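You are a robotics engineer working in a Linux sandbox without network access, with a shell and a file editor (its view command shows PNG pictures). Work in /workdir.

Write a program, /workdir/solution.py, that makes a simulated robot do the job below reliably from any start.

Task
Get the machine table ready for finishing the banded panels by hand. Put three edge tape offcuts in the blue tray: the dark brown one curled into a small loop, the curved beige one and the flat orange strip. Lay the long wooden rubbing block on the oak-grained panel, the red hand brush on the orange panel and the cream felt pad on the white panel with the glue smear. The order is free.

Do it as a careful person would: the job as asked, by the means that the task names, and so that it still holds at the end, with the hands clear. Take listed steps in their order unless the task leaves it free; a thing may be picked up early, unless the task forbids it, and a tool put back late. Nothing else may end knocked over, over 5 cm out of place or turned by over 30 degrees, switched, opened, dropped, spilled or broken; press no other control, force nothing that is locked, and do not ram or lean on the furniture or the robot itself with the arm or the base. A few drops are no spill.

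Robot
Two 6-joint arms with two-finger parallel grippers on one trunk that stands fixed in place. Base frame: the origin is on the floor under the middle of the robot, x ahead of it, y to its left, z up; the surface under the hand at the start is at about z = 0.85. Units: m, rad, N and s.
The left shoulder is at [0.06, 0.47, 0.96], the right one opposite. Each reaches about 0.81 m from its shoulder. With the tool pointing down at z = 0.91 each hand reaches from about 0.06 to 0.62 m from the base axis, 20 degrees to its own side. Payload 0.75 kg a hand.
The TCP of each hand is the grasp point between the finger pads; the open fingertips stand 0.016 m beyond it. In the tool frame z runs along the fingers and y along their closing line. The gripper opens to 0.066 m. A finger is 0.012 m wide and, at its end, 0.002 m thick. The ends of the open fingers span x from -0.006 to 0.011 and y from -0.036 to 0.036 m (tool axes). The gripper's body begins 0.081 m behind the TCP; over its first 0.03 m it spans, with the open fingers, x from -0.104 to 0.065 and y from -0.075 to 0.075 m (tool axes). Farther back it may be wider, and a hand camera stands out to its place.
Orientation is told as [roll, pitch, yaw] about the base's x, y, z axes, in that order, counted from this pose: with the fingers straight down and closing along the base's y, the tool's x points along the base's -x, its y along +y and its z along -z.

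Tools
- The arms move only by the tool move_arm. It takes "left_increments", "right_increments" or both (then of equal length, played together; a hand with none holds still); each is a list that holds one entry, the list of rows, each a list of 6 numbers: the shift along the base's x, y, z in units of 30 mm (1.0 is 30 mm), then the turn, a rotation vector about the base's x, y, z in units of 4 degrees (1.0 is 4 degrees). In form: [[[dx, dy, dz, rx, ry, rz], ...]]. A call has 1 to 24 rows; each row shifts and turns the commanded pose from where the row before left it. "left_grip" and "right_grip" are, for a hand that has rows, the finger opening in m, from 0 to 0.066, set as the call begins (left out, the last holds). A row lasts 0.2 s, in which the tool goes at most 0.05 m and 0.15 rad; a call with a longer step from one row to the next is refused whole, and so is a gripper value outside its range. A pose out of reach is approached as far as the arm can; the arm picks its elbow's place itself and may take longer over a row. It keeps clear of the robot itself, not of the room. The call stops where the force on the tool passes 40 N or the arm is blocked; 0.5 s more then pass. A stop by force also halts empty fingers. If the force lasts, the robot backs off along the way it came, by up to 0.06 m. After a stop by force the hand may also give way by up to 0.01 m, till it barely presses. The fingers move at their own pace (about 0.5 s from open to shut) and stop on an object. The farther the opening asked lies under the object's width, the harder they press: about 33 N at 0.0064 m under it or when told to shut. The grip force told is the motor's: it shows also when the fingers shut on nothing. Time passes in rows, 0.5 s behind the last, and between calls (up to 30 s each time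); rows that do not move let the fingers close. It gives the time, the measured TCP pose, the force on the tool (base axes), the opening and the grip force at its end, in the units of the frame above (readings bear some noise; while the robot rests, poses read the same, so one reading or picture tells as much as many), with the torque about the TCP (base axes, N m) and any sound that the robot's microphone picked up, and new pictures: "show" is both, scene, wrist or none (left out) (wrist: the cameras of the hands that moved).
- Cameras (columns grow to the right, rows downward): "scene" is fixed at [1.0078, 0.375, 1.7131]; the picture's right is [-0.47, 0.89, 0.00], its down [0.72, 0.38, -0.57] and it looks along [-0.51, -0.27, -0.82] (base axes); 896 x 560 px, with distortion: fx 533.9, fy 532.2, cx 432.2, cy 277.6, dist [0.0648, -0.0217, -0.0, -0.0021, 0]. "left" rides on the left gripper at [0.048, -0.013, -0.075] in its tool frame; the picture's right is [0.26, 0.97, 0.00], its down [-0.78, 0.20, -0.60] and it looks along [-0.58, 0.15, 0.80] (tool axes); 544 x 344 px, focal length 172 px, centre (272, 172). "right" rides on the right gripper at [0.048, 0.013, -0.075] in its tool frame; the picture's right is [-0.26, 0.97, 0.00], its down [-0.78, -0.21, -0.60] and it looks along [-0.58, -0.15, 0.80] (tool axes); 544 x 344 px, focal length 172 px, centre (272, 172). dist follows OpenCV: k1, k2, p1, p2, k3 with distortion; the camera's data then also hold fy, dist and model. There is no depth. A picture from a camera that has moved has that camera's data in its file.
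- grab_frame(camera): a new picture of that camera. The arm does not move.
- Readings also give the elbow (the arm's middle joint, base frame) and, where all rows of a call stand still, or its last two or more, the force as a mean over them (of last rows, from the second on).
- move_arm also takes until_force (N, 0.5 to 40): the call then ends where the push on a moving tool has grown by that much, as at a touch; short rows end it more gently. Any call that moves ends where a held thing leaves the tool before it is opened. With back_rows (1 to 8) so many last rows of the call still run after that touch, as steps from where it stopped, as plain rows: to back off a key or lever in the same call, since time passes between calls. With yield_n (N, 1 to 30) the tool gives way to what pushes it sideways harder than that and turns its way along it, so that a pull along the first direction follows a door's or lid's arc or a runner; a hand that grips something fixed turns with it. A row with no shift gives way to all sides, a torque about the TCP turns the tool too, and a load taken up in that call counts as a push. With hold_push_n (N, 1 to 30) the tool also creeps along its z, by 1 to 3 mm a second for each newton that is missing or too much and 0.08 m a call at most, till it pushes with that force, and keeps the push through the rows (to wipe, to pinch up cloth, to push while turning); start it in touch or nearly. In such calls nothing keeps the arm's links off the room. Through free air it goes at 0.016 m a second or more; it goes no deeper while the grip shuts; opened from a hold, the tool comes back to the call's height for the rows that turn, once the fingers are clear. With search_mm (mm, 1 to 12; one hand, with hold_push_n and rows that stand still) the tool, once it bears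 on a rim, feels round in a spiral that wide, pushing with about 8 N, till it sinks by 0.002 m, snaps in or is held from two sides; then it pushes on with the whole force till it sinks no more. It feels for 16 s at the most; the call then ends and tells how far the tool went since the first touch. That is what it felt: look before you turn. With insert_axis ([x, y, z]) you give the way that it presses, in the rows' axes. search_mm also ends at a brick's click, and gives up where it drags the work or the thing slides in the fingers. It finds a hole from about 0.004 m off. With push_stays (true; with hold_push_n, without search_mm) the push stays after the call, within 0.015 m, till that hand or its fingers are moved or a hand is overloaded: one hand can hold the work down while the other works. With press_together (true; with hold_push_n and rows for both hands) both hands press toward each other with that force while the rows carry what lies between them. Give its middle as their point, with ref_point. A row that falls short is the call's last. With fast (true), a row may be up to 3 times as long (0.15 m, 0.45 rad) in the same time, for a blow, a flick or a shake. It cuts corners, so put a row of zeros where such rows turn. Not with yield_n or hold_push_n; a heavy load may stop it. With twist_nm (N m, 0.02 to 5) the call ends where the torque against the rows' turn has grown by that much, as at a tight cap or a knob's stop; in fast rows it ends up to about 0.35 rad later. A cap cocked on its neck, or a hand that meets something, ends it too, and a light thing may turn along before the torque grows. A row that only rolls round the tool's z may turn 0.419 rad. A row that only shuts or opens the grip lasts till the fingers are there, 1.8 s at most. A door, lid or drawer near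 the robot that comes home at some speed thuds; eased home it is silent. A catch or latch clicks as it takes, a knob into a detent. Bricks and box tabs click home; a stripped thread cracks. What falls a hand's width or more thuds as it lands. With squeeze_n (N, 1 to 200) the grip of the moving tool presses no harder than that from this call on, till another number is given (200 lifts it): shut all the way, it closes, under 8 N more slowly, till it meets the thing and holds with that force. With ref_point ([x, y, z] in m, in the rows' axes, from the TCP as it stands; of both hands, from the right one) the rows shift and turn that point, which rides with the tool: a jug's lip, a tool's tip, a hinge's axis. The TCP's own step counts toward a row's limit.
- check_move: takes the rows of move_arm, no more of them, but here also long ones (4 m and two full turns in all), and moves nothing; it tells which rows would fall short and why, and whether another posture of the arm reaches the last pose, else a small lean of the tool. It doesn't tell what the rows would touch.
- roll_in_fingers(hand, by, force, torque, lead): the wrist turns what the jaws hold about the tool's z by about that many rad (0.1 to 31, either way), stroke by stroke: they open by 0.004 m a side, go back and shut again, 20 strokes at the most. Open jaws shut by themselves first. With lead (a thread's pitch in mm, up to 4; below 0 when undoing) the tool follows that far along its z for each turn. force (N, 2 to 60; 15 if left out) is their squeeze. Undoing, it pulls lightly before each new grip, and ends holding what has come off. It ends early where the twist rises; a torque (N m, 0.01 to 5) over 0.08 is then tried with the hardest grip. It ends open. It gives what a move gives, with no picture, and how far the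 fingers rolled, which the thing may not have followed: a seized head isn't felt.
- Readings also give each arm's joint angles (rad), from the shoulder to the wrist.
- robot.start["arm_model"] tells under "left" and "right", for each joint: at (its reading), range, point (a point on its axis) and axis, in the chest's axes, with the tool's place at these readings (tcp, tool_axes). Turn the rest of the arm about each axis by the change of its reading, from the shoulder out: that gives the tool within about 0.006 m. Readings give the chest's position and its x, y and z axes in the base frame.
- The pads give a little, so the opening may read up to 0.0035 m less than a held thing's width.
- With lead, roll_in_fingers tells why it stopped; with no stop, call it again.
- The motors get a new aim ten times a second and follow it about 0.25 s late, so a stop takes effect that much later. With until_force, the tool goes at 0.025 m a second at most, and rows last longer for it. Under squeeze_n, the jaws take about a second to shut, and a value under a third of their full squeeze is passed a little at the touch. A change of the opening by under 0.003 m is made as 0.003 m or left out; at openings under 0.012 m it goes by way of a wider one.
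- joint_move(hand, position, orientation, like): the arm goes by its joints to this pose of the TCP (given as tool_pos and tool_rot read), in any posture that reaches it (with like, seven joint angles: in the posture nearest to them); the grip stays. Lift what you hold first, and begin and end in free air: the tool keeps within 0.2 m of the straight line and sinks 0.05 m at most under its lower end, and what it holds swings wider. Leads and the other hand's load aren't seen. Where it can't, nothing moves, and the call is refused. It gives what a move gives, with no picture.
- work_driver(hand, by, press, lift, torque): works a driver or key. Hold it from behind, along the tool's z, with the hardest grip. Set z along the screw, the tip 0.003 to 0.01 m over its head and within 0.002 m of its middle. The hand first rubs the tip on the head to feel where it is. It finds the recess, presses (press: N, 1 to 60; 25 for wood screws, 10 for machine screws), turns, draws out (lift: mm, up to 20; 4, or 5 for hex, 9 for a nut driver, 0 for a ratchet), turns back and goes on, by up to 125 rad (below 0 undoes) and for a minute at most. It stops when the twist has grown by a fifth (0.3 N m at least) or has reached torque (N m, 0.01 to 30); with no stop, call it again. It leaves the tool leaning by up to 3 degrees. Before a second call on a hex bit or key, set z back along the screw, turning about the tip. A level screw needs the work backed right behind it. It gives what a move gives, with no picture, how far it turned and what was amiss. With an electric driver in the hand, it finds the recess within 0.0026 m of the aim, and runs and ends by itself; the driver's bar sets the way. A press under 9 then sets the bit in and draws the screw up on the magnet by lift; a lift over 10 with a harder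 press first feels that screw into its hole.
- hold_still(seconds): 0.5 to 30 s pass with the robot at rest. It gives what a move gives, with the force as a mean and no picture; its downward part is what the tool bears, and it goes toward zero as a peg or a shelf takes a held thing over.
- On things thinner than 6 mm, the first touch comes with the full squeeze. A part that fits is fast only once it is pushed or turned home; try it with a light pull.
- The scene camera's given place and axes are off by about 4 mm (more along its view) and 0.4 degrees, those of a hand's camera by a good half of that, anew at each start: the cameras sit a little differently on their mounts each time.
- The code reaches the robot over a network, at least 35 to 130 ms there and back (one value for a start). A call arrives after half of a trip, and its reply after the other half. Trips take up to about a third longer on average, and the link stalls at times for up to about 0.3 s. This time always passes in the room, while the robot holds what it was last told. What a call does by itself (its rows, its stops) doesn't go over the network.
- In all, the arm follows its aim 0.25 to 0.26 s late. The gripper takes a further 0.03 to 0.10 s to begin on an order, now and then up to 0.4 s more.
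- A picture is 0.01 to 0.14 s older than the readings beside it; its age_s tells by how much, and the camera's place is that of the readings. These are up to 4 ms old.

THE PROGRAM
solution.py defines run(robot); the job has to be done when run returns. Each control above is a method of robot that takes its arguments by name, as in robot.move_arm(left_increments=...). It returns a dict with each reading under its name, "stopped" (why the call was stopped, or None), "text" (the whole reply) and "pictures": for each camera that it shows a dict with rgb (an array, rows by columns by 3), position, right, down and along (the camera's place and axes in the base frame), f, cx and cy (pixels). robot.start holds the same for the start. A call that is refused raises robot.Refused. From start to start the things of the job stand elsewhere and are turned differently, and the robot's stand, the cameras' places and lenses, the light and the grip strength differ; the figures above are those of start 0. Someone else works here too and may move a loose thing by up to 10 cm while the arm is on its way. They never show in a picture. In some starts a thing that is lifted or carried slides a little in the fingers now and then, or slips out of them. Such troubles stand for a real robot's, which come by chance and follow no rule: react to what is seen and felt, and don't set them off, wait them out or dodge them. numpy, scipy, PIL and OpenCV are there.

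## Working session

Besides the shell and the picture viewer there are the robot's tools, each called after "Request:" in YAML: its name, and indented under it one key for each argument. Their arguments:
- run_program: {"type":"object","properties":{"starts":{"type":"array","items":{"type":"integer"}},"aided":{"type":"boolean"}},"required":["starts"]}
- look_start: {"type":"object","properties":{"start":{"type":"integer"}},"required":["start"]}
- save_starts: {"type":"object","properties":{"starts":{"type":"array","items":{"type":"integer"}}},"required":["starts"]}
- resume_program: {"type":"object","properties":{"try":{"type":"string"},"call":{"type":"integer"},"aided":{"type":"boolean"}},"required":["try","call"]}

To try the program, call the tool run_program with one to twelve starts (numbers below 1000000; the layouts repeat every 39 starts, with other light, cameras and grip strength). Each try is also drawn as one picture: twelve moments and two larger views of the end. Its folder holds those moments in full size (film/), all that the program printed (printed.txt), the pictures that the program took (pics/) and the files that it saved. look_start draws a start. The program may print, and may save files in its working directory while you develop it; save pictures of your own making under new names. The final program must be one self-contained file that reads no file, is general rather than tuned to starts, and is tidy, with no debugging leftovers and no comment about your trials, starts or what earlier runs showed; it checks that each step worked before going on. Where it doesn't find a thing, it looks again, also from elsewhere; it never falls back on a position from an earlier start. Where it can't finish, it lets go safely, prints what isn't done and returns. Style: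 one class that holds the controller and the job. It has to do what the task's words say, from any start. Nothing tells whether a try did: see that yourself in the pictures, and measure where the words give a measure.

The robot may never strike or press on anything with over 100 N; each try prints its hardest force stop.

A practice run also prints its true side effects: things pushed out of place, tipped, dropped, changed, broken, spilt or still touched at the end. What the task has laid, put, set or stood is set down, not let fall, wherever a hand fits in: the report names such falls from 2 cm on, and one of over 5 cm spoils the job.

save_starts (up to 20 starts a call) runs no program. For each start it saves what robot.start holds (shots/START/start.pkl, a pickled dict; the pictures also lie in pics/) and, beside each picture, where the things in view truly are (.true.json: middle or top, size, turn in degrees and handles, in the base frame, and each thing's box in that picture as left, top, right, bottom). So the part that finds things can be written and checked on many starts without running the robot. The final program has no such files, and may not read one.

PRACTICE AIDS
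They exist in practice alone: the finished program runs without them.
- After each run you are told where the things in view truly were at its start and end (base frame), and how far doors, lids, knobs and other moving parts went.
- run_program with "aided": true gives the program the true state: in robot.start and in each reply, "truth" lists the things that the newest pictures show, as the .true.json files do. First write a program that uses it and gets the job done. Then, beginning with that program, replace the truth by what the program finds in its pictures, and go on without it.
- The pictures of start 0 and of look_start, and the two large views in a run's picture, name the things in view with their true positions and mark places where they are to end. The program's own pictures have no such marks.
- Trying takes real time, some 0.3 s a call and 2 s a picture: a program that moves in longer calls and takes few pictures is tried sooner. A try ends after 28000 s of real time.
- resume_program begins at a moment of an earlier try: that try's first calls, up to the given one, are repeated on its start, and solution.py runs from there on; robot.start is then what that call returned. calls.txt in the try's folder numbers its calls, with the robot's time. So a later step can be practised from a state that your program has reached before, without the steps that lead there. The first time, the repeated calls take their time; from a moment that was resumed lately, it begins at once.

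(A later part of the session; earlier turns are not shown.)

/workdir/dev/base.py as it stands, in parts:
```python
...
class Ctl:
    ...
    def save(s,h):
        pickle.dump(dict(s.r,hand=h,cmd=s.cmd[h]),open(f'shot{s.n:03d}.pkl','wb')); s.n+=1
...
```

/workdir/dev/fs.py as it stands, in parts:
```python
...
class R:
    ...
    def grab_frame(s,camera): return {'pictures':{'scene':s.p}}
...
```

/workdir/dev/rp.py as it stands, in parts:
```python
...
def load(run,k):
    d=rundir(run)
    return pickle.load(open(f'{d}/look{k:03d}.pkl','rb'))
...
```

```bash
cd /workdir && cat src/p5.py
```

```text
# ---------------------------------------------------------------- the job

STILL = [0.0] * 6
ROW_UNITS = np.repeat([0.03, 4 * DEG], 3)
PARKING = {'left': tool_pose(0.3, 0.4, 1.06, -35 * DEG, 30 * DEG),
           'right': tool_pose(0.3, -0.4, 1.06, 35 * DEG, 30 * DEG)}
VIEWPOINTS = [(0.42, -0.2), (0.42, 0.15), (0.27, 0.05), (0.27, -0.2), (0.3, 0.35), (0.55, -0.3), (0.55, 0.3)]
WIDE_OPEN = 0.066
TOUCH = 2  # N on the table; pressed harder, the fingertips jam as they open or shut
MOST_TRIES = 6
MOST_LAYINGS = 5  # in one grip
HIGHEST_COST = 45  # a dearer plan would bump into something


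class Job:
    """The controller for both arms, and the job that it does with them.

    A step that does not work out raises RuntimeError; the job then looks round and plans anew.
    """

    def __init__(self, robot):
        self.robot, self.reply = robot, robot.start
        self.flaws = {hand: np.zeros(9) for hand in SHOULDERS}  # how far each joint and the arm lie off their readings
        self.doubt = {hand: np.diag(FLAWS ** 2) for hand in SHOULDERS}  # the covariance of those flaws
        self.lead = {hand: np.zeros(6) for hand in SHOULDERS}  # how far the aim runs ahead of each joint
        self.mounts, self.table_tints = {}, {}
        self.scene_camera = self.edge = self.held = None
        self.clutter = np.full(GRID.shape[:2], TABLE, np.float32)
        self.things, self.taken, self.laid = {}, set(), set()
        self.seen = dict.fromkeys(SHAPES, 0.0)  # each thing's best merit since the last look round
        self.tries = dict.fromkeys(GOALS, 0)
        self.tried = []  # where the tool was sent to take a thing, and where things would not go down

    # ------------------------------------------------------------ moving

    def reading(self, hand):
        rotation = Rotation.from_euler('xyz', self.reply[hand + '_tool_rot']).as_matrix() @ DOWN
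        return pose(rotation, self.reply[hand + '_tool_pos'])

    def joints(self, hand):
        return joints_for(hand, self.reading(hand))[0]

    def tool_at(self, hand, joints):
        """Where the tool truly is when the joints read so."""
        return pose(position=self.flaws[hand][6:]) @ frame_for(hand, joints + self.flaws[hand][:6])

    def joints_at(self, hand, tool):
        """What the joints read when the tool is truly there, or as near to it as the arm should stretch."""
        return joints_for(hand, pose(position=-self.flaws[hand][6:]) @ tool, LONGEST_SPAN)[0] - self.flaws[hand][:6]

    def tool(self, hand):
        return self.tool_at(hand, self.joints(hand))

    def width(self, hand):
        return self.reply[hand + '_width']

    def carried_points(self, hand, opening=None):
        """Points on the hand and under its load, in the tool's axes."""
        load = [apply(self.held.grip, self.held.thing.shape.underside)] if self.held and self.held.hand == hand else []
        return np.vstack([hand_points(opening or self.width(hand))] + load)

    def command(self, hand, rows, grip=None, **options):
        """Send rows of steps, in m and rad, and keep track of what the hand holds."""
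        if grip is not None:
            options[hand + '_grip'] = float(min(grip, WIDE_OPEN))
        for first in range(0, len(rows), 24):
            options[hand + '_increments'] = [(np.array(rows[first:first + 24]) / ROW_UNITS).tolist()]
            try:
                self.reply = self.robot.move_arm(**options)
            except self.robot.Refused as refusal:
                raise RuntimeError(f'a move was refused: {refusal}') from refusal
            if self.held:
                self.held.thing.pose = self.tool(self.held.hand) @ self.held.grip
            if self.reply['stopped']:
                self.lead[hand] = np.zeros(6)
                if 'left the tool' in self.reply['stopped']:
                    if not self.held:
                        return
                    self.forget_load()
                raise RuntimeError(self.reply['stopped'])

    def follow(self, hand, frames, **options):
        """Take the tool through the poses, each joint's aim leading it by its stiction."""
        joints = self.joints(hand)
        aim, rows = frame_for(hand, joints + self.lead[hand]), []
        for frame in frames:
            change = (self.joints_at(hand, frame) - joints + np.pi) % (2 * np.pi) - np.pi
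            joints = joints + change
            self.lead[hand] = np.clip(self.lead[hand] + 8 * change, -STICTION, STICTION)
            for ahead in line(aim, frame_for(hand, joints + self.lead[hand]), 0.045, 0.14):
                rows.append(between(aim, ahead))
                aim = ahead
        self.command(hand, rows, **options)

    def settle(self, hand, target, rounds=4, shift=0.002):
        """Go straight to the target and correct what is missing, but do not lean on what is touched."""
        for _ in range(rounds):
            self.follow(hand, line(self.tool(hand), target, 0.012, 0.06))
            if near_to(self.tool(hand), target, shift, 0.02) or self.reply[hand + '_contact_force'][2] > 14:
                break

    def rise(self, hand, height):
        self.settle(hand, raised(self.tool(hand), height), 2, 0.006)

    def travel(self, hand, target, opening=None):
        """Go over everything in the way to above the target: a load as low as is safe, an empty hand well clear."""
        first, last = self.joints(hand), self.joints_at(hand, target)
        count = int(max(abs(last - first) * [24, 16, 10, 9, 9, 9])) + 2
        frames = np.array([self.tool_at(hand, joints) for joints in np.linspace(first, last, count)])
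        if self.held:  # it stays over the table, where it could be taken again after a slip
            inward = (np.linalg.inv(self.edge.pose) @ frames @ self.held.grip)[:, :1, 3]
            frames[:, :3, 3] += np.maximum(0.055 - inward, 0) * self.edge.pose[:3, 0]
        cloud = apply(frames, self.carried_points(hand, opening))
        lowest = cloud[..., 2].min(axis=1)
        heights = cv2.dilate(height_map(self.resting(), self.clutter), np.ones((17, 17)))
        margins = 0.028 + 0.1 * np.linalg.norm(cloud[..., :2] - frames[:, None, :2, 3], axis=2)
        level = (lowest + (heights[cells(cloud)] + margins - cloud[..., 2]).max(axis=1)).max()
        if not self.held:
            level = max(level, TABLE + 0.11)
        frames = raised(frames, np.maximum(level - lowest, 0))
        self.follow(hand, line(self.tool(hand), frames[0]) + list(frames[1:]), grip=opening)
        self.settle(hand, frames[-1], 1)

    def park(self, hand):
        if not near_to(self.tool(hand), PARKING[hand], 0.04, 0.2):
            self.travel(hand, PARKING[hand], WIDE_OPEN)

    def make_way_for(self, hand):
        self.park('left' if hand == 'right' else 'right')

    # ------------------------------------------------------------ seeing

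    def resting(self, but=None):
        return [thing for thing in self.things.values()
                if thing.name != but and not (self.held and thing is self.held.thing)]

    def fingers(self, hand, tool):
        return [body(f'finger {side}', FINGERS[side], tool @ pose(position=(0, side * self.width(hand) / 2, 0)))
                for side in FINGERS]

    def fit(self, view, camera_play=(0.0, 0.0), limit=0.0):
        """Fit the camera and the resting things to the view, and look nearby for those that have moved."""
        things, expected = self.resting(), view.pose
        for second_round in (False, True):
            view.pose, before = expected, [thing.pose for thing in things]
            sharp = [np.linalg.norm(thing.pose[:3, 3] - view.pose[:3, 3]) < 0.003 * view.focal[0] for thing in things]
            for thing, is_sharp in zip(things, sharp):
                play = level_play(0.002, 0.012) if thing.name in SUPPORTS else level_play(0.005, 0.08)
                thing.play = is_sharp * play
            locate_camera(view, things, camera_play, limit)
            moved = False
            for thing, frame, is_sharp in zip(things, before, sharp):
                if thing.match < 0.4:
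                    thing.pose = frame
                if thing.match < 0.55 and thing.share > 0.3 and is_sharp and not second_round:
                    moved |= self.find(thing.name, view, thing.match + 0.15, thing.pose)
            if not moved:
                break
        for thing in things:
            self.seen[thing.name] = max(self.seen[thing.name], merit_of(thing))

    def find(self, name, view, least=0.0, near=None, thorough=False, witnesses=()):
        """Search the view for a fit of the thing with at least that merit. What lies on a support moves with it."""
        found = search(view, name, self.resting(but=name), near, thorough, witnesses)
        if not found or merit_of(found) < least or self.clutter[cells(found.pose[:3, 3])] > TABLE + 0.06:
            return False
        thing = self.things.setdefault(name, found)
        surprise = ramp(np.linalg.norm(found.pose[:2, 3] - thing.pose[:2, 3]), 0.12, 0.3)
        if self.is_done(name) and not is_on(self.things[GOALS[name]], found):
            surprise = max(surprise, 0.8)
        if merit_of(found) < 0.62 + 0.25 * surprise:
            return False
        if found.shape.period == np.pi and found.pose[:3, 0] @ thing.pose[:3, 0] < 0:
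            found.pose = found.pose @ flat(0, 0, np.pi)
        for other in self.resting(but=name):
            if GOALS.get(other.name) == name and self.is_done(other.name):
                other.pose = found.pose @ np.linalg.inv(thing.pose) @ other.pose
        vars(thing).update(vars(found))
        self.seen[name] = merit_of(found)
        return True

    def locate_scene_camera(self, view):
        """Fit the fixed camera to the gaudy things first: until then, any pale patch may outdo the white panel."""
        for names in (['tray', 'orange panel', 'oak panel', 'brush', 'block'], SUPPORTS):
            for name in names:
                self.find(name, view)
            for thing in self.resting():
                thing.play = level_play(0.03, 0.05)
            refine(view, self.resting(), [], (0.008, 0.01))
        self.scene_camera = view.pose

    def overview(self):
        """Bring the things and the table's edge up to date with the fixed camera."""
        picture = self.robot.grab_frame(camera='scene')['pictures']['scene']
        if self.scene_camera is None:
            self.locate_scene_camera(make_view(picture, camera_pose(picture)))
        view = make_view(picture, self.scene_camera, self.things.values())
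        self.fit(view)
        self.edge = body('edge', None, find_edge(view, flat(0.26, 0, 0, TABLE), 0.14, 0.35, 8 * DEG)[0])
        return view

    def hand_view(self, hand, **options):
        """A new view from the hand's camera, in which the fingers and their load count as hidden."""
        self.command(hand, [STILL], show='wrist', **options)
        picture, reading = self.reply['pictures'][hand], self.reading(hand)
        if hand not in self.mounts:
            view = make_view(picture, camera_pose(picture))
            refine(view, self.fingers(hand, reading), [], (0.002, 0.001), (8, 5, 3, 3))
            self.mounts[hand] = np.linalg.inv(reading) @ view.pose
        view = make_view(picture, self.tool(hand) @ self.mounts[hand], self.things.values(), self.table_tints.get(hand))
        self.table_tints[hand] = view.table
        view.clear *= 1 - cv2.dilate(silhouettes(view, self.fingers(hand, self.tool(hand))), np.ones((5, 5)))
        if self.held:
            self.see_load(view)
            self.check_load()
            view.clear *= 1 - cv2.dilate(silhouettes(view, [self.held.thing]), np.ones((15, 15)))
        return view

    def look(self, hand, **options):
        """See with the hand's camera where the hand, the things round it and its load are."""
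        first = hand not in self.mounts
        view = self.hand_view(hand, **options)
        self.fit(view, (0.015, 0.03) if first else (0.005, 0.015), (10 if first else 4) * DEG)
        self.correct(hand, view.pose @ np.linalg.inv(self.mounts[hand]))
        return view

    def correct(self, hand, tool):
        """Learn the arm's flaws from the tool's true pose, by a step of a Kalman filter."""
        slopes = jacobian(hand, self.joints(hand) + self.flaws[hand][:6])
        doubt = self.doubt[hand] + np.diag(DRIFT ** 2)
        gain = doubt @ slopes.T @ np.linalg.inv(slopes @ doubt @ slopes.T + np.diag(SIGHT ** 2))
        self.flaws[hand] += gain @ between(self.tool(hand), tool)
        self.doubt[hand] = doubt - gain @ slopes @ doubt
        if self.held:
            self.held.thing.pose = self.tool(self.held.hand) @ self.held.grip

    def see_load(self, view):
        """See how the held thing sits in the fingers: it can slide and swing between them.

        The fit misleads for a squashed thing, and for thin tape with the tray's offcuts behind it.
        """
        thing, tool = self.held.thing, self.tool(self.held.hand)
        thing.pose, thing.play = tool @ self.held.grip, np.zeros((6, 6))
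        refine(view, [thing], [], spans=(3,))
        unmoved = thing.match
        shifts, spins = tool[:3, :3] * (0.006, 0.001, 0.005), tool[:3, :3] * (0.04, thing.shape.swing, 0.04)
        swings = np.cross(spins.T, thing.pose[:3, 3] - tool[:3, 3]).T
        thing.play = np.block([[shifts, swings], [np.zeros((3, 3)), spins]])
        refine(view, [thing], [], spans=(12, 9, 6, 4, 3, 3))
        misleading = thing.shape.soft or (thing.shape.width < 0.002 and self.held.layings > 0)
        if thing.match > max(0.5, unmoved + 0.12) and not misleading:
            self.held.grip = np.linalg.inv(tool) @ thing.pose
        thing.pose, thing.match = tool @ self.held.grip, max(thing.match, unmoved)

    def check_load(self):
        """Make sure that the thing is still held. Tape on its edge is too thin for the fingers' width alone to tell."""
        thing, form = self.held.thing, self.held.thing.shape
        shut = self.width(self.held.hand) < max(0.7 * form.width, form.shut + 0.001)
        if shut and (form.width > 0.002 or thing.match < 0.4):
            self.forget_load()
            raise RuntimeError(f'the {thing.name} is not in the fingers')

    def survey(self):
        """Park both hands and find all things, looking from more places while any are in doubt."""
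        first = not self.mounts
        self.seen = dict.fromkeys(SHAPES, 0.0)
        for hand in SHOULDERS:
            self.park(hand)
        views = [self.overview()]
        if first:
            self.find_doubtful(views)
        views += [self.look(hand) for hand in SHOULDERS]
        if first:
            self.align_to_hands(views)
        for thing in self.resting():
            if thing.name not in self.laid and belied(thing, views[1:], self.resting()):
                self.seen[thing.name] = 0.0
        self.find_doubtful(views)
        self.clutter = clutter_heights(views, self.resting(), self.edge.pose)
        self.find_doubtful(views, thorough=True)
        for thing in self.resting():
            if thing.name in self.doubtful():
                self.find_doubtful([self.look_from_above(*thing.pose[:2, 3])], thorough=True)
        for x, y in VIEWPOINTS:
            if any(self.seen[name] < 0.55 and name not in self.laid for name in self.doubtful()):
                self.find_doubtful([self.look_from_above(x, y)], thorough=True)

    def doubtful(self):
        return [name for name, merit in self.seen.items() if merit < (0.35 if name in self.laid else 0.72)]

    def find_doubtful(self, views, thorough=False):
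        """Search the views for the things in doubt. Those after the first, from the hands, are also witnesses."""
        for name in SHAPES:
            for near in [self.things[name].pose, None] if name in self.laid else [None]:
                for view in views:
                    if name in self.doubtful():
                        self.find(name, view, self.seen[name] + 0.05, near, thorough, views[1:])

    def look_from_above(self, x, y):
        hand = 'left' if y > 0 else 'right'
        away = np.array([x, y]) - SHOULDERS[hand][:2]
        x, y = SHOULDERS[hand][:2] + unit(away) * np.clip(np.linalg.norm(away) + 0.01, 0.3, 0.66)
        self.make_way_for(hand)
        self.travel(hand, tool_pose(x, y, TABLE + 0.14, np.arctan2(away[1], away[0]),
                                    35 * DEG * ramp(np.linalg.norm(away), 0.4, 0.66)), WIDE_OPEN)
        return self.look(hand)

    def align_to_hands(self, views):
        """Shift all that was seen so that it agrees with the hands' readings, which are truer than the fixed camera."""
        shift = np.mean([self.reading(hand) - self.tool(hand) for hand in SHOULDERS], axis=0)[:3, 3] * (1, 1, 0)
        for item in self.resting() + views + [self.edge]:
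            item.pose = pose(position=shift) @ item.pose
        self.scene_camera = views[0].pose
        for flaws in self.flaws.values():
            flaws[6:] += shift

    # ------------------------------------------------------------ handling

    def choices(self, thing):
        """The spots on the thing's goal and, for when those are out of reach, on the table."""
        goal, heights = self.things[GOALS[thing.name]], height_map(self.resting(but=thing.name), self.clutter)
        shared = thing.name in ('curve', 'loop') and not self.laid & {'curve', 'loop'}
        spots = spots_on(goal, thing, heights, shared)
        spots.costs += wariness(spots.poses, self.tried)
        detour = 12 + 6 * self.tries[thing.name]
        return [spots, spots_on_table(self.edge, self.things.values(), goal, thing, heights, detour)]

    def plan(self, thing, ignored=()):
        """How to take the thing. The flat strip can only be taken where it overhangs, so it is first slid there."""
        others = [other for other in self.resting(but=thing.name) if other.name not in ignored]
        heights, holds = height_map(others, self.clutter), thing.shape.holds
        if thing.name == 'strip':
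            holds = holds[apply(np.linalg.inv(self.edge.pose) @ thing.pose, at_height(holds[:, :2], 0))[:, 0] < -0.008]
            if not len(holds):
                return plan_slide(thing, self.edge, heights, self.tried)
        ways = grasps(thing, holds, thing.shape.tips, distance_field(heights, thing.pose[2, 3]), self.tried)
        return plan_carry(thing, ways, self.choices(thing))

    def reach_for(self, thing, way, short=0.0):
        """Bring the open fingers round the thing, correcting by sight on the way down."""
        hand, planned = way.hand, thing.pose
        self.tried.append(planned @ way.grasp)
        self.make_way_for(hand)
        self.travel(hand, planned @ way.grasp, way.opening)
        above = thing.shape.size[2] + 0.016 - (way.grasp @ np.r_[FINGERTIP, 1])[2]
        for stage, height in enumerate((above, above, short)):
            self.look(hand)
            if (thing.match < 0.4 or thing.share < 0.15) and (stage or thing.share > 0.5):
                raise RuntimeError(f'the {thing.name} is not where it was seen')
            if not near_to(planned, thing.pose, 0.012, 0.2):
                raise RuntimeError(f'the {thing.name} has moved')
            if near_to(self.tool(hand), raised(thing.pose @ way.grasp, above), 0.004, 0.04):
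                height = short
            self.settle(hand, raised(thing.pose @ way.grasp, height))
            if height == short:
                break
        if (abs(between(self.tool(hand), raised(thing.pose @ way.grasp, short))[:3]) > (0.01, 0.01, 0.007)).any():
            raise RuntimeError(f'the fingers did not get round the {thing.name}')

    def close_on(self, thing, way, opening, **options):
        """Shut the fingers, which brings the thing to the middle between them."""
        self.command(way.hand, [STILL] * 4, grip=opening, squeeze_n=12 if thing.shape.soft else 200, **options)
        width, force = self.width(way.hand), self.reply[way.hand + '_finger_force']
        if (width < opening + 0.0006 and force < 0.8) if opening else width < 0.7 * thing.shape.width - 0.001:
            raise RuntimeError(f'the fingers shut beside the {thing.name}')
        missed = np.linalg.inv(self.tool(way.hand)) @ thing.pose @ way.grasp
        grip = pose(position=missed[:3, 3] * (1, 0, 1)) @ np.linalg.inv(way.grasp)
        self.held = SimpleNamespace(hand=way.hand, thing=thing, grip=grip, origin=self.tool(way.hand), layings=0)
        self.taken.add(thing.name)
        self.laid.discard(thing.name)

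    def forget_load(self):
        """The thing has left the fingers and should lie level below where it was."""
        thing, self.held = self.held.thing, None
        x, y = thing.pose[:2, 3]
        thing.pose = flat(x, y, yaw_of(thing.pose), floor_height(self.resting(), thing.pose[None, :3, 3])[0])

    def release(self):
        hand, form = self.held.hand, self.held.thing.shape
        self.forget_load()
        width = max(self.width(hand), form.width)
        if form.size[2] > 0.05:  # a tall thing settles between the fingers first, lest it topple
            self.command(hand, [STILL] * 6, grip=width + 0.005)
        self.command(hand, [STILL] * 3, grip=width + 0.012)
        self.rise(hand, form.size[2] + 0.045)

    def put_back(self):
        """Set the held thing down where it was taken, which is known to bear it."""
        hand = self.held.hand
        self.travel(hand, self.held.origin)
        self.look(hand)
        points = apply(self.tool(hand), self.carried_points(hand))
        gap = (points[:, 2] - height_map(self.resting(), self.clutter)[cells(points)]).min()
        self.settle(hand, raised(self.tool(hand), -max(gap, 0)))
        self.laid.add(self.held.thing.name)
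        self.release()

    def pick(self, thing, way):
        self.reach_for(thing, way)
        self.close_on(thing, way, thing.shape.shut)
        floor = thing.pose[2, 3]
        for _ in range(3):  # a thing that swings in the fingers is slow to come clear
            self.rise(way.hand, 0.03)
            self.look(way.hand)
            if apply(thing.pose, thing.shape.underside)[:, 2].min() > floor + 0.012:
                break

    def lay(self):
        """Carry the held thing to its goal and set it down there."""
        hand, thing, grip = self.held.hand, self.held.thing, self.held.grip
        spot = plan_laying(self.held, self.tool(hand), self.flaws[hand][6:], self.choices(thing))
        self.held.layings += 1
        if not np.isfinite(spot.cost) or self.held.layings > MOST_LAYINGS:
            self.put_back()
            raise RuntimeError(f'the {thing.name} could not be laid from this grip')
        base, planned = spot.base, spot.base.pose
        self.travel(hand, planned @ spot.local @ np.linalg.inv(grip))
        for height in (0.016, -0.001):
            self.look(hand)
            if (base.share > 0.15 and base.match < 0.4) or not near_to(planned, base.pose, 0.012, 0.1):
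                raise RuntimeError(f'the {base.name} has moved')
            if not near_to(grip, self.held.grip, 0.012, 0.2):
                raise RuntimeError(f'the {thing.name} has shifted in the fingers')
            target = base.pose @ spot.local @ np.linalg.inv(self.held.grip)
            lowest = apply(target, self.carried_points(hand))[:, 2].min()
            target = raised(target, spot.floor + height - lowest)
            self.settle(hand, target)
        if not near_to(self.tool(hand), target, 0.012, 0.15):
            self.tried.append(base.pose @ spot.local)
            raise RuntimeError(f'the {thing.name} did not get down to its place')
        self.laid.add(thing.name)
        self.release()
        self.look(hand)
        if thing.match < 0.3:
            raise RuntimeError(f'the {thing.name} is not seen where it was laid')

    def slide(self, strip, plan):
        """Guide the strip between the fingertips, which stay on the table, until it overhangs the edge."""
        hand = plan.way.hand
        self.reach_for(strip, plan.way, short=0.002)
        self.command(hand, [STILL] * 4, hold_push_n=TOUCH)
        self.close_on(strip, plan.way, 0.0205, hold_push_n=TOUCH)
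        via, end = plan.stops
        try:
            for stop in [via, nudged(end, np.r_[0.025 * self.edge.pose[:3, 0], 0, 0, 0])] + 4 * [end]:
                step = between(strip.pose, stop) * (1, 1, 0, 0, 0, 1)
                if abs(step[0]) < 0.003 and abs(step[1]) < 0.01 and abs(step[5]) < 0.15:
                    continue
                frames = [self.tool(hand)] + [frame @ np.linalg.inv(self.held.grip)
                                              for frame in line(strip.pose, nudged(strip.pose, step), 0.01)]
                self.command(hand, [between(*pair) for pair in zip(frames, frames[1:])], hold_push_n=5)
                self.watch_slide(hand)
        finally:
            self.lead[hand] = np.zeros(6)
            if self.held:
                self.release()
        self.look(hand)

    def watch_slide(self, hand):
        """See that the strip is still between the fingertips, and that the table's edge is no nearer than thought."""
        strip = self.held.thing
        inward, along = (np.linalg.inv(self.edge.pose) @ strip.pose)[:2, 3]
        if inward > 0.08:
            self.look(hand, hold_push_n=TOUCH)
        else:
            tips = apply(self.tool(hand), finger_points(self.width(hand)))
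            self.correct(hand, raised(self.tool(hand), TABLE - tips[:, 2].min()))
            expected = self.edge.pose @ flat(0, along, 0)
            found, clearness = find_edge(self.hand_view(hand, hold_push_n=TOUCH), expected, 0.025, 0.15, 4 * DEG)
            nearer = (np.linalg.inv(expected) @ found)[0, 3] - 0.004  # its lit front can make it seem farther
            if clearness > 0.35 and nearer > 0:
                self.correct(hand, pose(position=-nearer * expected[:3, 0]) @ self.tool(hand))
        if strip.match < 0.45 and self.width(hand) < strip.shape.width - 0.0008:
            raise RuntimeError('the strip did not come along')

    # ------------------------------------------------------------ the whole job

    def is_done(self, name):
        """Whether the thing was laid and is still on its goal. An offcut that slipped into the tray is left there."""
        handled = self.taken if GOALS.get(name) == 'tray' else self.laid
        return name in handled and is_on(self.things[GOALS[name]], self.things[name])

    def open_steps(self):
        return [name for name, goal in GOALS.items() if min(self.seen[name], self.seen[goal]) > 0.4
                and not self.is_done(name) and self.tries[name] < MOST_TRIES]

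    def next_step(self):
        """The first thing that the others hardly hinder, else the easiest; one that has often failed waits."""
        self.overview()
        options = []
        for name in self.open_steps():
            plan = self.plan(self.things[name])
            cost = plan.cost + 3 * max(self.tries[name] - 2, 0)
            if cost < 8 or cost < self.plan(self.things[name], ignored=self.open_steps()).cost + 1:
                return name, plan
            options.append((cost, name, plan))
        return min(options, key=lambda option: option[0], default=(0, None, None))[1:]

    def work(self):
        """Do one step: lay what is held, or else slide or take the next thing."""
        if self.held:
            self.tries[self.held.thing.name] += 0.5
            self.lay()
            return
        name, plan = self.next_step()
        if name:
            self.tries[name] += 0.5
            if plan.cost > HIGHEST_COST:
                self.tries[name] += 2
                raise RuntimeError(f'there is no safe way to get at the {name}')
            if hasattr(plan, 'stops'):
                self.slide(self.things[name], plan)
            else:
                self.pick(self.things[name], plan.way)

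    def recover(self):
        """Get clear after a step that failed, and see how things stand."""
        if self.held:
            self.rise(self.held.hand, 0.01)
            self.overview()
            self.look(self.held.hand)
            return
        self.lift_hands()
        self.survey()

    def lift_hands(self):
        for hand in SHOULDERS:
            if self.tool(hand)[2, 3] < TABLE + 0.11:
                self.command(hand, [STILL] * 3, grip=self.width(hand) + 0.016)
                self.rise(hand, TABLE + 0.13 - self.tool(hand)[2, 3])

    def run(self):
        step = self.survey
        for _ in range(120):
            try:
                step()
            except RuntimeError as trouble:
                print(f'Trying again: {trouble}.')
                step = self.recover
                continue
            if self.held or self.open_steps():
                step = self.work
            elif step == self.work:
                step = self.survey
            else:
                break
        self.finish()

    def finish(self):
        """Leave the hands empty and clear, and tell what is not done."""
        try:
            if self.held:
                self.put_back()
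            self.lift_hands()
            for hand in SHOULDERS:
                self.park(hand)
        except RuntimeError as trouble:
            print(f'The hands could not be parked: {trouble}.')
        for name, goal in GOALS.items():
            if not self.is_done(name):
                print(f'Not done: the {name} has not been laid {"in" if goal == "tray" else "on"} the {goal}.')
            elif self.seen[name] < 0.35:
                print(f'Not confirmed: the {name} was laid, but is not seen at the end.')
        if all(self.is_done(name) and self.seen[name] >= 0.35 for name in GOALS):
            print('Done: all six things are seen in their places.')


def run(robot):
    Job(robot).run()
```

```bash
cd /workdir && cat dev/sheet.py | head -30; python - <<'E'
from PIL import Image, ImageDraw
import json
d='runs/032_start217/pics/'
names=['113_right','121_right','123_right','125_right','128_right','130_right','134_right','140_right','143_right','155_right','159_right','162_right']
W=Image.new('RGB',(544*3,344*4))
for k,n in enumerate(names):
    im=Image.open(d+n+'.png').convert('RGB'); ImageDraw.Draw(im).text((5,5),n,fill=(255,255,0))
    W.paste(im,(544*(k%3),344*(k//3)))
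    j=json.load(open(d+n+'.json')); print(n, [round(v,3) for v in j['position']], {k:v for k,v in j.items() if k in('clock','time','age_s')})
W.save('dev/s217.png')
E
```

```text
import sys
from PIL import Image, ImageDraw
def sheet(paths,out,cols,scale=1.0,crop=None,labels=None):
    ims=[Image.open(p).convert('RGB') if isinstance(p,str) else p for p in paths]
    if crop: ims=[i.crop(crop) for i in ims]
    ims=[i.resize((int(i.width*scale),int(i.height*scale)),Image.LANCZOS) for i in ims]
    w=max(i.width for i in ims);h=max(i.height for i in ims)
    rows=(len(ims)+cols-1)//cols
    S=Image.new('RGB',(w*cols,h*rows))
    d=ImageDraw.Draw(S)
    for k,i in enumerate(ims):
        S.paste(i,((k%cols)*w,(k//cols)*h))
        d.text(((k%cols)*w+3,(k//cols)*h+3),str(labels[k] if labels else k),fill=(255,255,0))
    S.save(out)
113_right [0.413, -0.143, 0.932] {'age_s': 0.038}
121_right [0.436, -0.204, 0.92] {'age_s': 0.047}
123_right [0.407, -0.176, 0.92] {'age_s': 0.052}
125_right [0.377, -0.175, 0.92] {'age_s': 0.046}
128_right [0.381, -0.175, 0.92] {'age_s': 0.045}
130_right [0.384, -0.175, 0.92] {'age_s': 0.049}
134_right [0.383, -0.175, 0.966] {'age_s': 0.035}
140_right [0.186, -0.166, 1.021] {'age_s': 0.047}
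143_right [0.184, -0.167, 0.924] {'age_s': 0.021}
155_right [0.228, -0.429, 1.122] {'age_s': 0.026}
159_right [0.268, -0.162, 1.052] {'age_s': 0.052}
162_right [0.268, -0.165, 0.961] {'age_s': 0.037}
```

View /workdir/dev/s217.png

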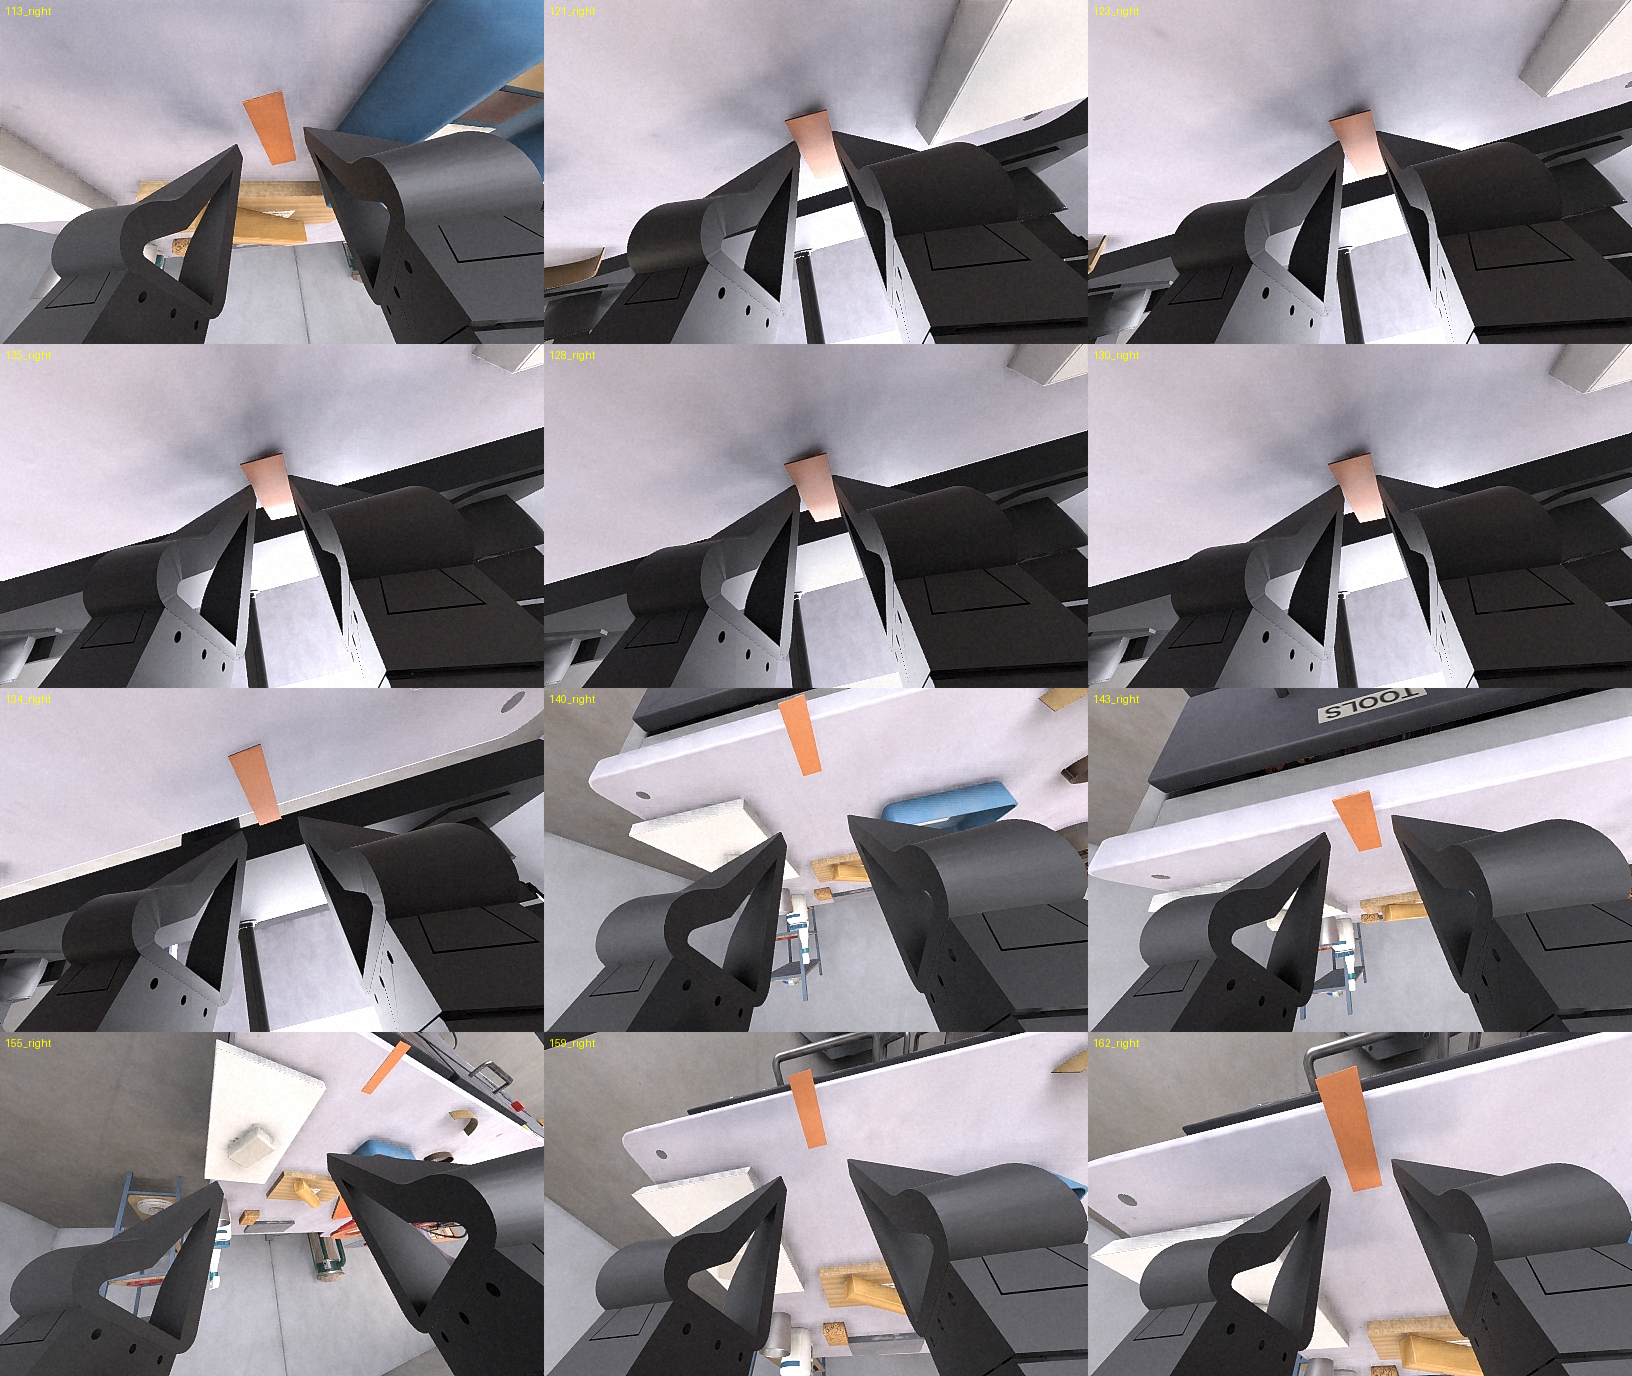

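```bash
cd /workdir && cp solution.py dev/final_032.py && cp -r src dev/src_032 && cat src/debug.py | head -90; cat runs/032_start220/calls.txt | awk '{printf "%s:%s:%s ", $1,$2,substr($4,1,1)}'; echo; ls runs/032_start220/pics/*.png | xargs -n1 basename | tr '\n' ' '
```

```text
# ---------------------------------------------------------------- development logging (not in the final program)
import pickle, sys, time, copy as copy_
sys.path.insert(0, '/workdir/dev')
import truth as _truth
from PIL import Image
_REN = dict(orange='orange panel', oak='oak panel', white='white panel', arc='curve')
_moves = []
_log = open('log.txt', 'w')
def _p(*a): print(*a, file=_log, flush=True)
def _f(v, k=1000, d=1): return '[' + ' '.join(f'{x * k:.{d}f}' for x in v) + ']'
def _e(e): return _f(e[:3]) + _f(e[3:], 1 / DEG)
def _draw(view, things, name):
    im = np.clip(view.rgb, 0, 255).astype(np.uint8).copy()
    for t in things:
        rim = contour(view, t, list(things), 0.004)
        for u in project(view, rim.points): cv2.circle(im, tuple(np.round(u * 8).astype(int)), 5, (0, 255, 0), -1, cv2.LINE_AA, 3)
    Image.fromarray(im).save(name, quality=88)

class Logged(Job):
    @property
    def error(self): return {h: between(self.reading(h), self.tool(h)) for h in SHOULDERS}
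    n = 0
    calls = 0
    def report(self, tag, view, truth=None, extra=()):
        o = ''
        T = {_REN.get(k, k): v for k, v in _truth.norm(truth).items()} if truth else {}
        for t in self.things.values():
            if t.share > .12:
                o += f' {t.name[:3]}:{t.match:.2f}/{t.share:.1f}'.replace('0.', '.')
                if t.name in T and t.name != 'curve':
                    d = np.hypot(*(np.array(T[t.name]['centre'][:2]) - (t.pose @ np.r_[0, 0, t.shape.size[2] / 2, 1])[:2])) * 1000
                    if d > 8: o += f'<{d:.0f}>'
        _p(f'  #{self.n} c{self.calls} {tag}{o}')
        _draw(view, list(self.things.values()) + list(extra), f'fit{self.n:03d}.jpg'); self.n += 1
    def command(self, hand, rows, grip=None, **options):
        self.calls += (len(rows) + 23) // 24
        before = self.reading(hand)
        try: super().command(hand, rows, grip, **options)
        finally:
            F = self.reply[hand + '_contact_force']
            _moves.append(dict(c=self.calls, hand=hand, rows=np.array(rows), before=before, after=self.reading(hand), lead=self.lead[hand].copy(), F=F, goal=self.goal, error=self.error[hand].copy(),
                               options={k: v for k, v in options.items() if 'incr' not in k}, held=self.held and self.held.thing.name, w=self.width(hand), stopped=self.reply['stopped'], q=self.reply.get(hand + '_joint angles'), t=self.reply['clock']))
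            self.goal = None
            if np.linalg.norm(F) > 30: _p('    force', F, 'c', self.calls, f'span {joints_for(hand, self.reading(hand))[1]:.3f}')
    goal = None
    def follow(self, hand, frames, **o):
        self.goal = frame_for(hand, self.joints_at(hand, frames[-1])); super().follow(hand, frames, **o)
    def overview(self):
        self.calls += 1
        v = super().overview(); self.report(f'scene edge {self.edge.pose[0, 3]:.4f} {yaw_of(self.edge.pose) / DEG:.1f}', v); return v
    def hand_view(self, hand, **o):
        state = copy_.deepcopy({k: v for k, v in vars(self).items() if k not in ('robot', 'reply', 'clutter', 'things', 'held', 'view')})
        state['things'] = {n: ([s is t.shape for s in SHAPES[n]].index(True), t.pose) for n, t in self.things.items()}
        state['held'] = self.held and (self.held.hand, self.held.thing.name, self.held.grip)
        self.g0 = self.held and self.held.grip
        try: self.view = super().hand_view(hand, **o); self.e0 = self.error[hand]
        finally:
            if self.reply.get('pictures'): pickle.dump((hand, state, self.reply), open(f'look{self.n:03d}.pkl', 'wb'))
        return self.view
    def watch_slide(self, hand, **o):
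        try: super().watch_slide(hand, **o)
        finally:
            if self.held:
                self.tell(hand); _p(f'      overhang {35 - 1000 * (np.linalg.inv(self.edge.pose) @ self.held.thing.pose)[0, 3]:.1f}')
    def look(self, hand, **o):
        v = super().look(hand, **o)
        if not o: self.tell(hand)
        return v
    def tell(self, hand):
        tag = f'{hand[0]} t{self.reply["clock"]:.0f} z{self.tool(hand)[2, 3]:.3f} err{_e(self.error[hand])} d{np.linalg.norm((self.error[hand] - self.e0)[:3]) * 1000:.1f}/{np.linalg.norm((self.error[hand] - self.e0)[3:]) / DEG:.1f}'
        if self.held:
            e = between(np.linalg.inv(self.g0), np.linalg.inv(self.held.grip)); tag += (f' dgrip{_e(e)}' if abs(e).max() > 1e-6 else '') + f' w{self.width(hand)}'
        self.report(tag, self.view, self.reply.get('truth'))
        if self.held and self.reply.get('truth'):
            T = {_REN.get(k, k): v for k, v in _truth.norm(self.reply['truth']).items()}.get(self.held.thing.name)
            t = self.held.thing; z = apply(t.pose, np.vstack(t.shape.solids))[:, 2]
            if T: _p(f'      load true tilt {T["tilt"]} z {T["foot_top_z"]} | mine tilt {np.arccos(min(t.pose[2, 2], 1)) / DEG:.0f} z {z.min():.3f} {z.max():.3f}')
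    def settle(self, hand, target, rounds=4, shift=0.002):
        c = self.calls; super().settle(hand, target, rounds, shift)
        if rounds > 2: _p(f'    settle x{self.calls - c} miss{_e(between(target, self.tool(hand)))} F{self.reply[hand + "_contact_force"]}')
    def find(self, name, view, least=0.0, near=None, thorough=False, witnesses=()):
        old = self.things[name].pose if name in self.things else None
        r = super().find(name, view, least, near, thorough, witnesses)
        if (old is not None or not r) and self.scene_camera is not None: _p('    find', name, 'near' if near is not None else '', 'thorough' if thorough else '', r, (_e(between(old, self.things[name].pose)) + f' {merit_of(self.things[name]):.2f}') if r else '')
        return r
    def plan(self, thing, ignored=()):
        p = super().plan(thing, ignored)
        if ignored: _p(f'  alone {p.cost:.1f}'); return p
1:5.3:m 2:6.3:m 3:7.0:m 4:10.8:m 5:11.5:m 6:11.6:g 7:18.5:m 8:19.6:m 9:20.3:g 10:26.8:m 11:27.5:m 12:28.3:m 13:29.3:m 14:30.1:m 15:30.8:m 16:32.4:m 17:33.2:m 18:34.7:m 19:35.8:m 20:36.6:m 21:37.3:m 22:42.0:m 23:42.8:m 24:43.5:m 25:44.6:m 26:45.4:m 27:46.1:m 28:47.2:m 29:48.1:m 30:48.8:m 31:49.5:m 32:51.9:m 33:53.6:m 34:56.2:m 35:57.1:m 36:57.9:m 37:58.0:g 38:65.3:m 39:66.2:m 40:70.6:m 41:71.3:m 42:72.0:m 43:74.1:m 44:74.8:m 45:76.4:m 46:78.0:m 47:79.1:m 48:79.8:m 49:84.2:m 50:85.2:m 51:85.9:m 52:87.0:m 53:87.8:m 54:88.5:m 55:89.2:m 56:90.0:m 57:91.1:m 58:91.8:m 59:92.5:m 60:93.3:m 61:94.6:m 62:96.6:m 63:97.3:m 64:98.0:m 65:98.3:g 66:103.5:m 67:104.4:m 68:105.1:m 69:107.0:m 70:107.7:m 71:108.5:m 72:109.7:m 73:112.2:m 74:113.4:m 75:114.1:m 76:118.3:m 77:119.1:m 78:119.8:m 79:120.8:m 80:121.6:m 81:122.3:m 82:123.4:m 83:124.7:m 84:126.4:m 85:127.2:m 86:127.9:m 87:128.1:g 88:132.7:m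 89:133.4:m 90:134.1:m 91:136.7:m 92:137.4:m 93:138.2:m 94:139.3:m 95:140.6:m 96:143.2:m 97:145.3:m 98:146.0:m 99:151.4:m 100:152.2:m 101:153.8:m 102:154.6:m 103:155.5:m 104:156.4:m 105:157.2:m 106:157.9:m 107:158.8:m 108:159.5:m 109:160.3:m 110:161.7:m 111:164.2:m 112:169.8:m 113:171.0:m 114:171.7:m 115:171.8:g 116:172.9:m 117:173.8:m 118:174.2:g 119:180.6:m 120:181.8:m 121:182.5:m 122:183.2:m 123:185.7:m 124:186.4:m 125:187.4:m 126:189.0:m 127:190.1:m 128:190.8:m 129:195.6:m 130:196.4:m 131:197.1:m 132:198.8:m 133:199.5:m 134:200.2:m 135:201.3:m 136:202.4:m 137:203.7:m 138:204.5:m 139:205.2:m 140:205.4:g 141:211.1:m 142:211.8:m 143:212.5:m 144:214.6:m 145:215.3:m 146:216.1:m 147:217.4:m 148:218.9:m 149:220.1:m 150:220.8:m 151:225.1:m 152:225.8:m 153:226.6:m 154:228.3:m 155:229.1:m 156:229.8:m 157:230.9:m 158:232.3:m 159:234.0:m 160:234.8:m 161:235.5:m 162:235.8:g 163:240.1:m 164:240.9:m 165:241.6:m 166:243.6:m 167:244.3:m 168:245.0:m 169:246.4:m 170:247.9:m 171:249.0:m 172:249.8:m 173:250.5:m 174:254.7:m 175:255.5:m 176:256.2:m 177:257.9:m 178:258.8:m 179:259.5:m 180:260.6:m 181:261.9:m 182:263.7:m 183:264.4:m 184:265.2:m 185:270.8:m 186:271.8:m 187:271.8:g 188:273.1:m 189:274.0:m 
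000_left.png 000_right.png 000_scene.png 008_scene.png 009_left.png 011_right.png 012_scene.png 016_left.png 019_left.png 026_left.png 030_left.png 033_left.png 044_left.png 045_scene.png 052_right.png 054_right.png 059_right.png 063_right.png 068_right.png 078_right.png 079_scene.png 083_right.png 086_right.png 091_right.png 095_right.png 098_right.png 104_right.png 105_scene.png 108_right.png 112_right.png 118_right.png 120_right.png 123_right.png 125_right.png 127_right.png 129_right.png 137_scene.png 138_left.png 139_right.png 140_scene.png 144_right.png 147_right.png 151_right.png 155_right.png 158_right.png 163_right.png 164_scene.png 167_right.png 170_right.png 175_right.png 178_right.png 182_right.png 187_right.png 188_scene.png 191_right.png 194_right.png 200_right.png 203_right.png 206_right.png 212_right.png 215_scene.png 216_left.png 217_right.png 
```

View /workdir/runs/032_start220/film.png

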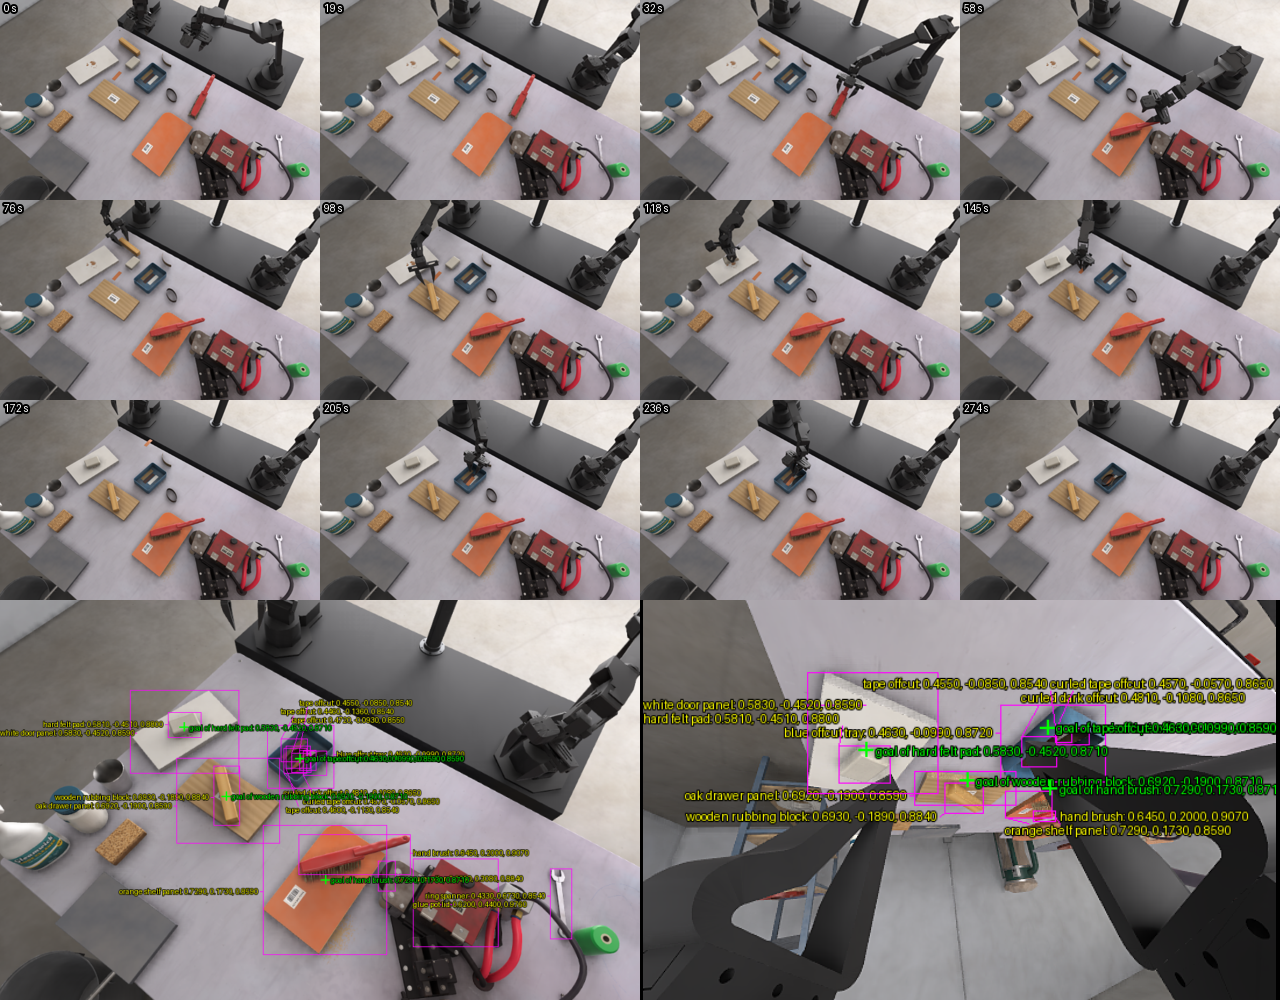

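```bash
cd /workdir && cat > solution.py <<'E'
from PIL import Image
import numpy as np
def run(robot):
    s = robot.start
    for k, v in s.items():
        if k.startswith('right') or k in ('clock', 'stopped', 'sound'):
            print(k, v)
    print(s.get('text', '')[:300])
    for cam in ('scene', 'right'):
        p = robot.grab_frame(camera=cam)['pictures'][cam]
        Image.fromarray(np.asarray(p['rgb'], np.uint8)).save(f'probe_{cam}.png')
E
```

```text
(no output)
```

Request:
resume_program:
  try: "032_start217"
  call: 120

```text
start 217: the program ran to its end; ended at 198 s after 2 calls; force stops 0; side effects: none; picture: runs/033_start217/film.png
truly, at the start (base frame, m): curled dark offcut middle [0.413, 0.227, 0.859], turned -82.0 degrees; blue offcut tray middle [0.47, 0.01, 0.872], turned 90.0 degrees; curled tape offcut middle [0.31, 0.102, 0.861], turned 69.0 degrees; wooden rubbing block middle [0.43, -0.21, 0.866], turned 0.0 degrees; oak drawer panel middle [0.64, -0.09, 0.859], turned 90.0 degrees; hand brush middle [0.503, 0.394, 0.889], turned -88.0 degrees; orange shelf panel middle [0.75, 0.23, 0.859], turned -146.0 degrees; hard felt pad middle [0.342, -0.121, 0.862], turned -179.0 degrees; white door panel middle [0.48, -0.34, 0.859], turned 0.0 degrees; tape offcut middle [0.502, -0.112, 0.85], turned -154.0 degrees; tape offcut middle [0.431, 0.023, 0.854], turned 90.0 degrees; tape offcut middle [0.456, 0.011, 0.854], turned 90.0 degrees; tape offcut middle [0.483, 0.019, 0.854], turned 90.0 degrees; part label middle [0.64, -0.09, 0.868], turned 90.0 degrees; tool drawer middle [0.412, -0.147, 0.677], slid to 0.0 (shut 0.0, open 0.34)
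truly, at the end (base frame, m): curled dark offcut middle [0.413, 0.227, 0.859], turned -82.0 degrees; blue offcut tray middle [0.47, 0.01, 0.872], turned 90.0 degrees; curled tape offcut middle [0.31, 0.102, 0.861], turned 69.0 degrees; wooden rubbing block middle [0.641, -0.1, 0.885], turned 52.0 degrees; oak drawer panel middle [0.64, -0.09, 0.859], turned 90.0 degrees; hand brush middle [0.741, 0.22, 0.907], turned -177.0 degrees; orange shelf panel middle [0.75, 0.23, 0.859], turned -146.0 degrees; hard felt pad middle [0.48, -0.339, 0.88], turned 150.0 degrees; white door panel middle [0.48, -0.34, 0.859], turned 0.0 degrees; tape offcut middle [0.294, -0.172, 0.85], turned 3.0 degrees; tool drawer middle [0.412, -0.147, 0.677], slid to 0.0 (shut 0.0, open 0.34); tape offcut middle [0.431, 0.023, 0.854], turned 90.0 degrees; tape offcut middle [0.456, 0.011, 0.854], turned 90.0 degrees; pliers middle [0.437, -0.168, 0.644], turned -4.0 degrees; hex key set middle [0.407, -0.07, 0.65], turned 0.0 degrees; flat screwdriver middle [0.447, -0.24, 0.651], turned 3.0 degrees
truly, parts that move: tool drawer slides from 0 (shut) to 340 (open) mm: 0 at the start, 0 to 0 on the way, 0 at the end; spares drawer slides from 0 (shut) to 340 (open) mm: 0 at the start, 0 to 0 on the way, 0 at the end; glue pot lid turns from 0 (shut) to 105 (open) degrees: -0 at the start, -0 to -0 on the way, -0 at the end; pressure roller turns from 0 (shut) to 360 (open) degrees: 0 at the start, 0 to 0 on the way, 0 at the end; glue roller turns from 0 (shut) to 360 (open) degrees: 0 at the start, 0 to 0 on the way, 0 at the end
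stopped None
clock 197.9
right_tool_pos [0.2613, -0.1766, 0.8623]
right_tool_rot [0.064, -0.49, -0.04]
right_contact_force [-7.9, -6.2, 22.5]
right_moment [-0.76, -0.22, -0.23]
right_width 0.0403
right_finger_force 1.7
right_joint angles [1.211, 0.113, 0.0, 2.248, -0.733, 0.688, 1.791]
right_elbow [0.093, -0.3829, 1.251]
right joints allow a turn about the tool's z of [1.222, -4.712]
clock: 197.9
left_tool_pos: [0.2995, 0.3975, 1.0768]
left_tool_rot: [-0.049, -0.555, -0.592]
left_contact_force: [-1.4, 0.4, -0.6]
left_moment: [-0.01, -0.01, -0.01]
left_width: 0.0655
left_finger_force: 0.1
left_joint angles: [0.038, -0.677, 0.0, 2.197, 0.351, 1.183, -0.628]
left_elbow: [-0.081, 0.
```

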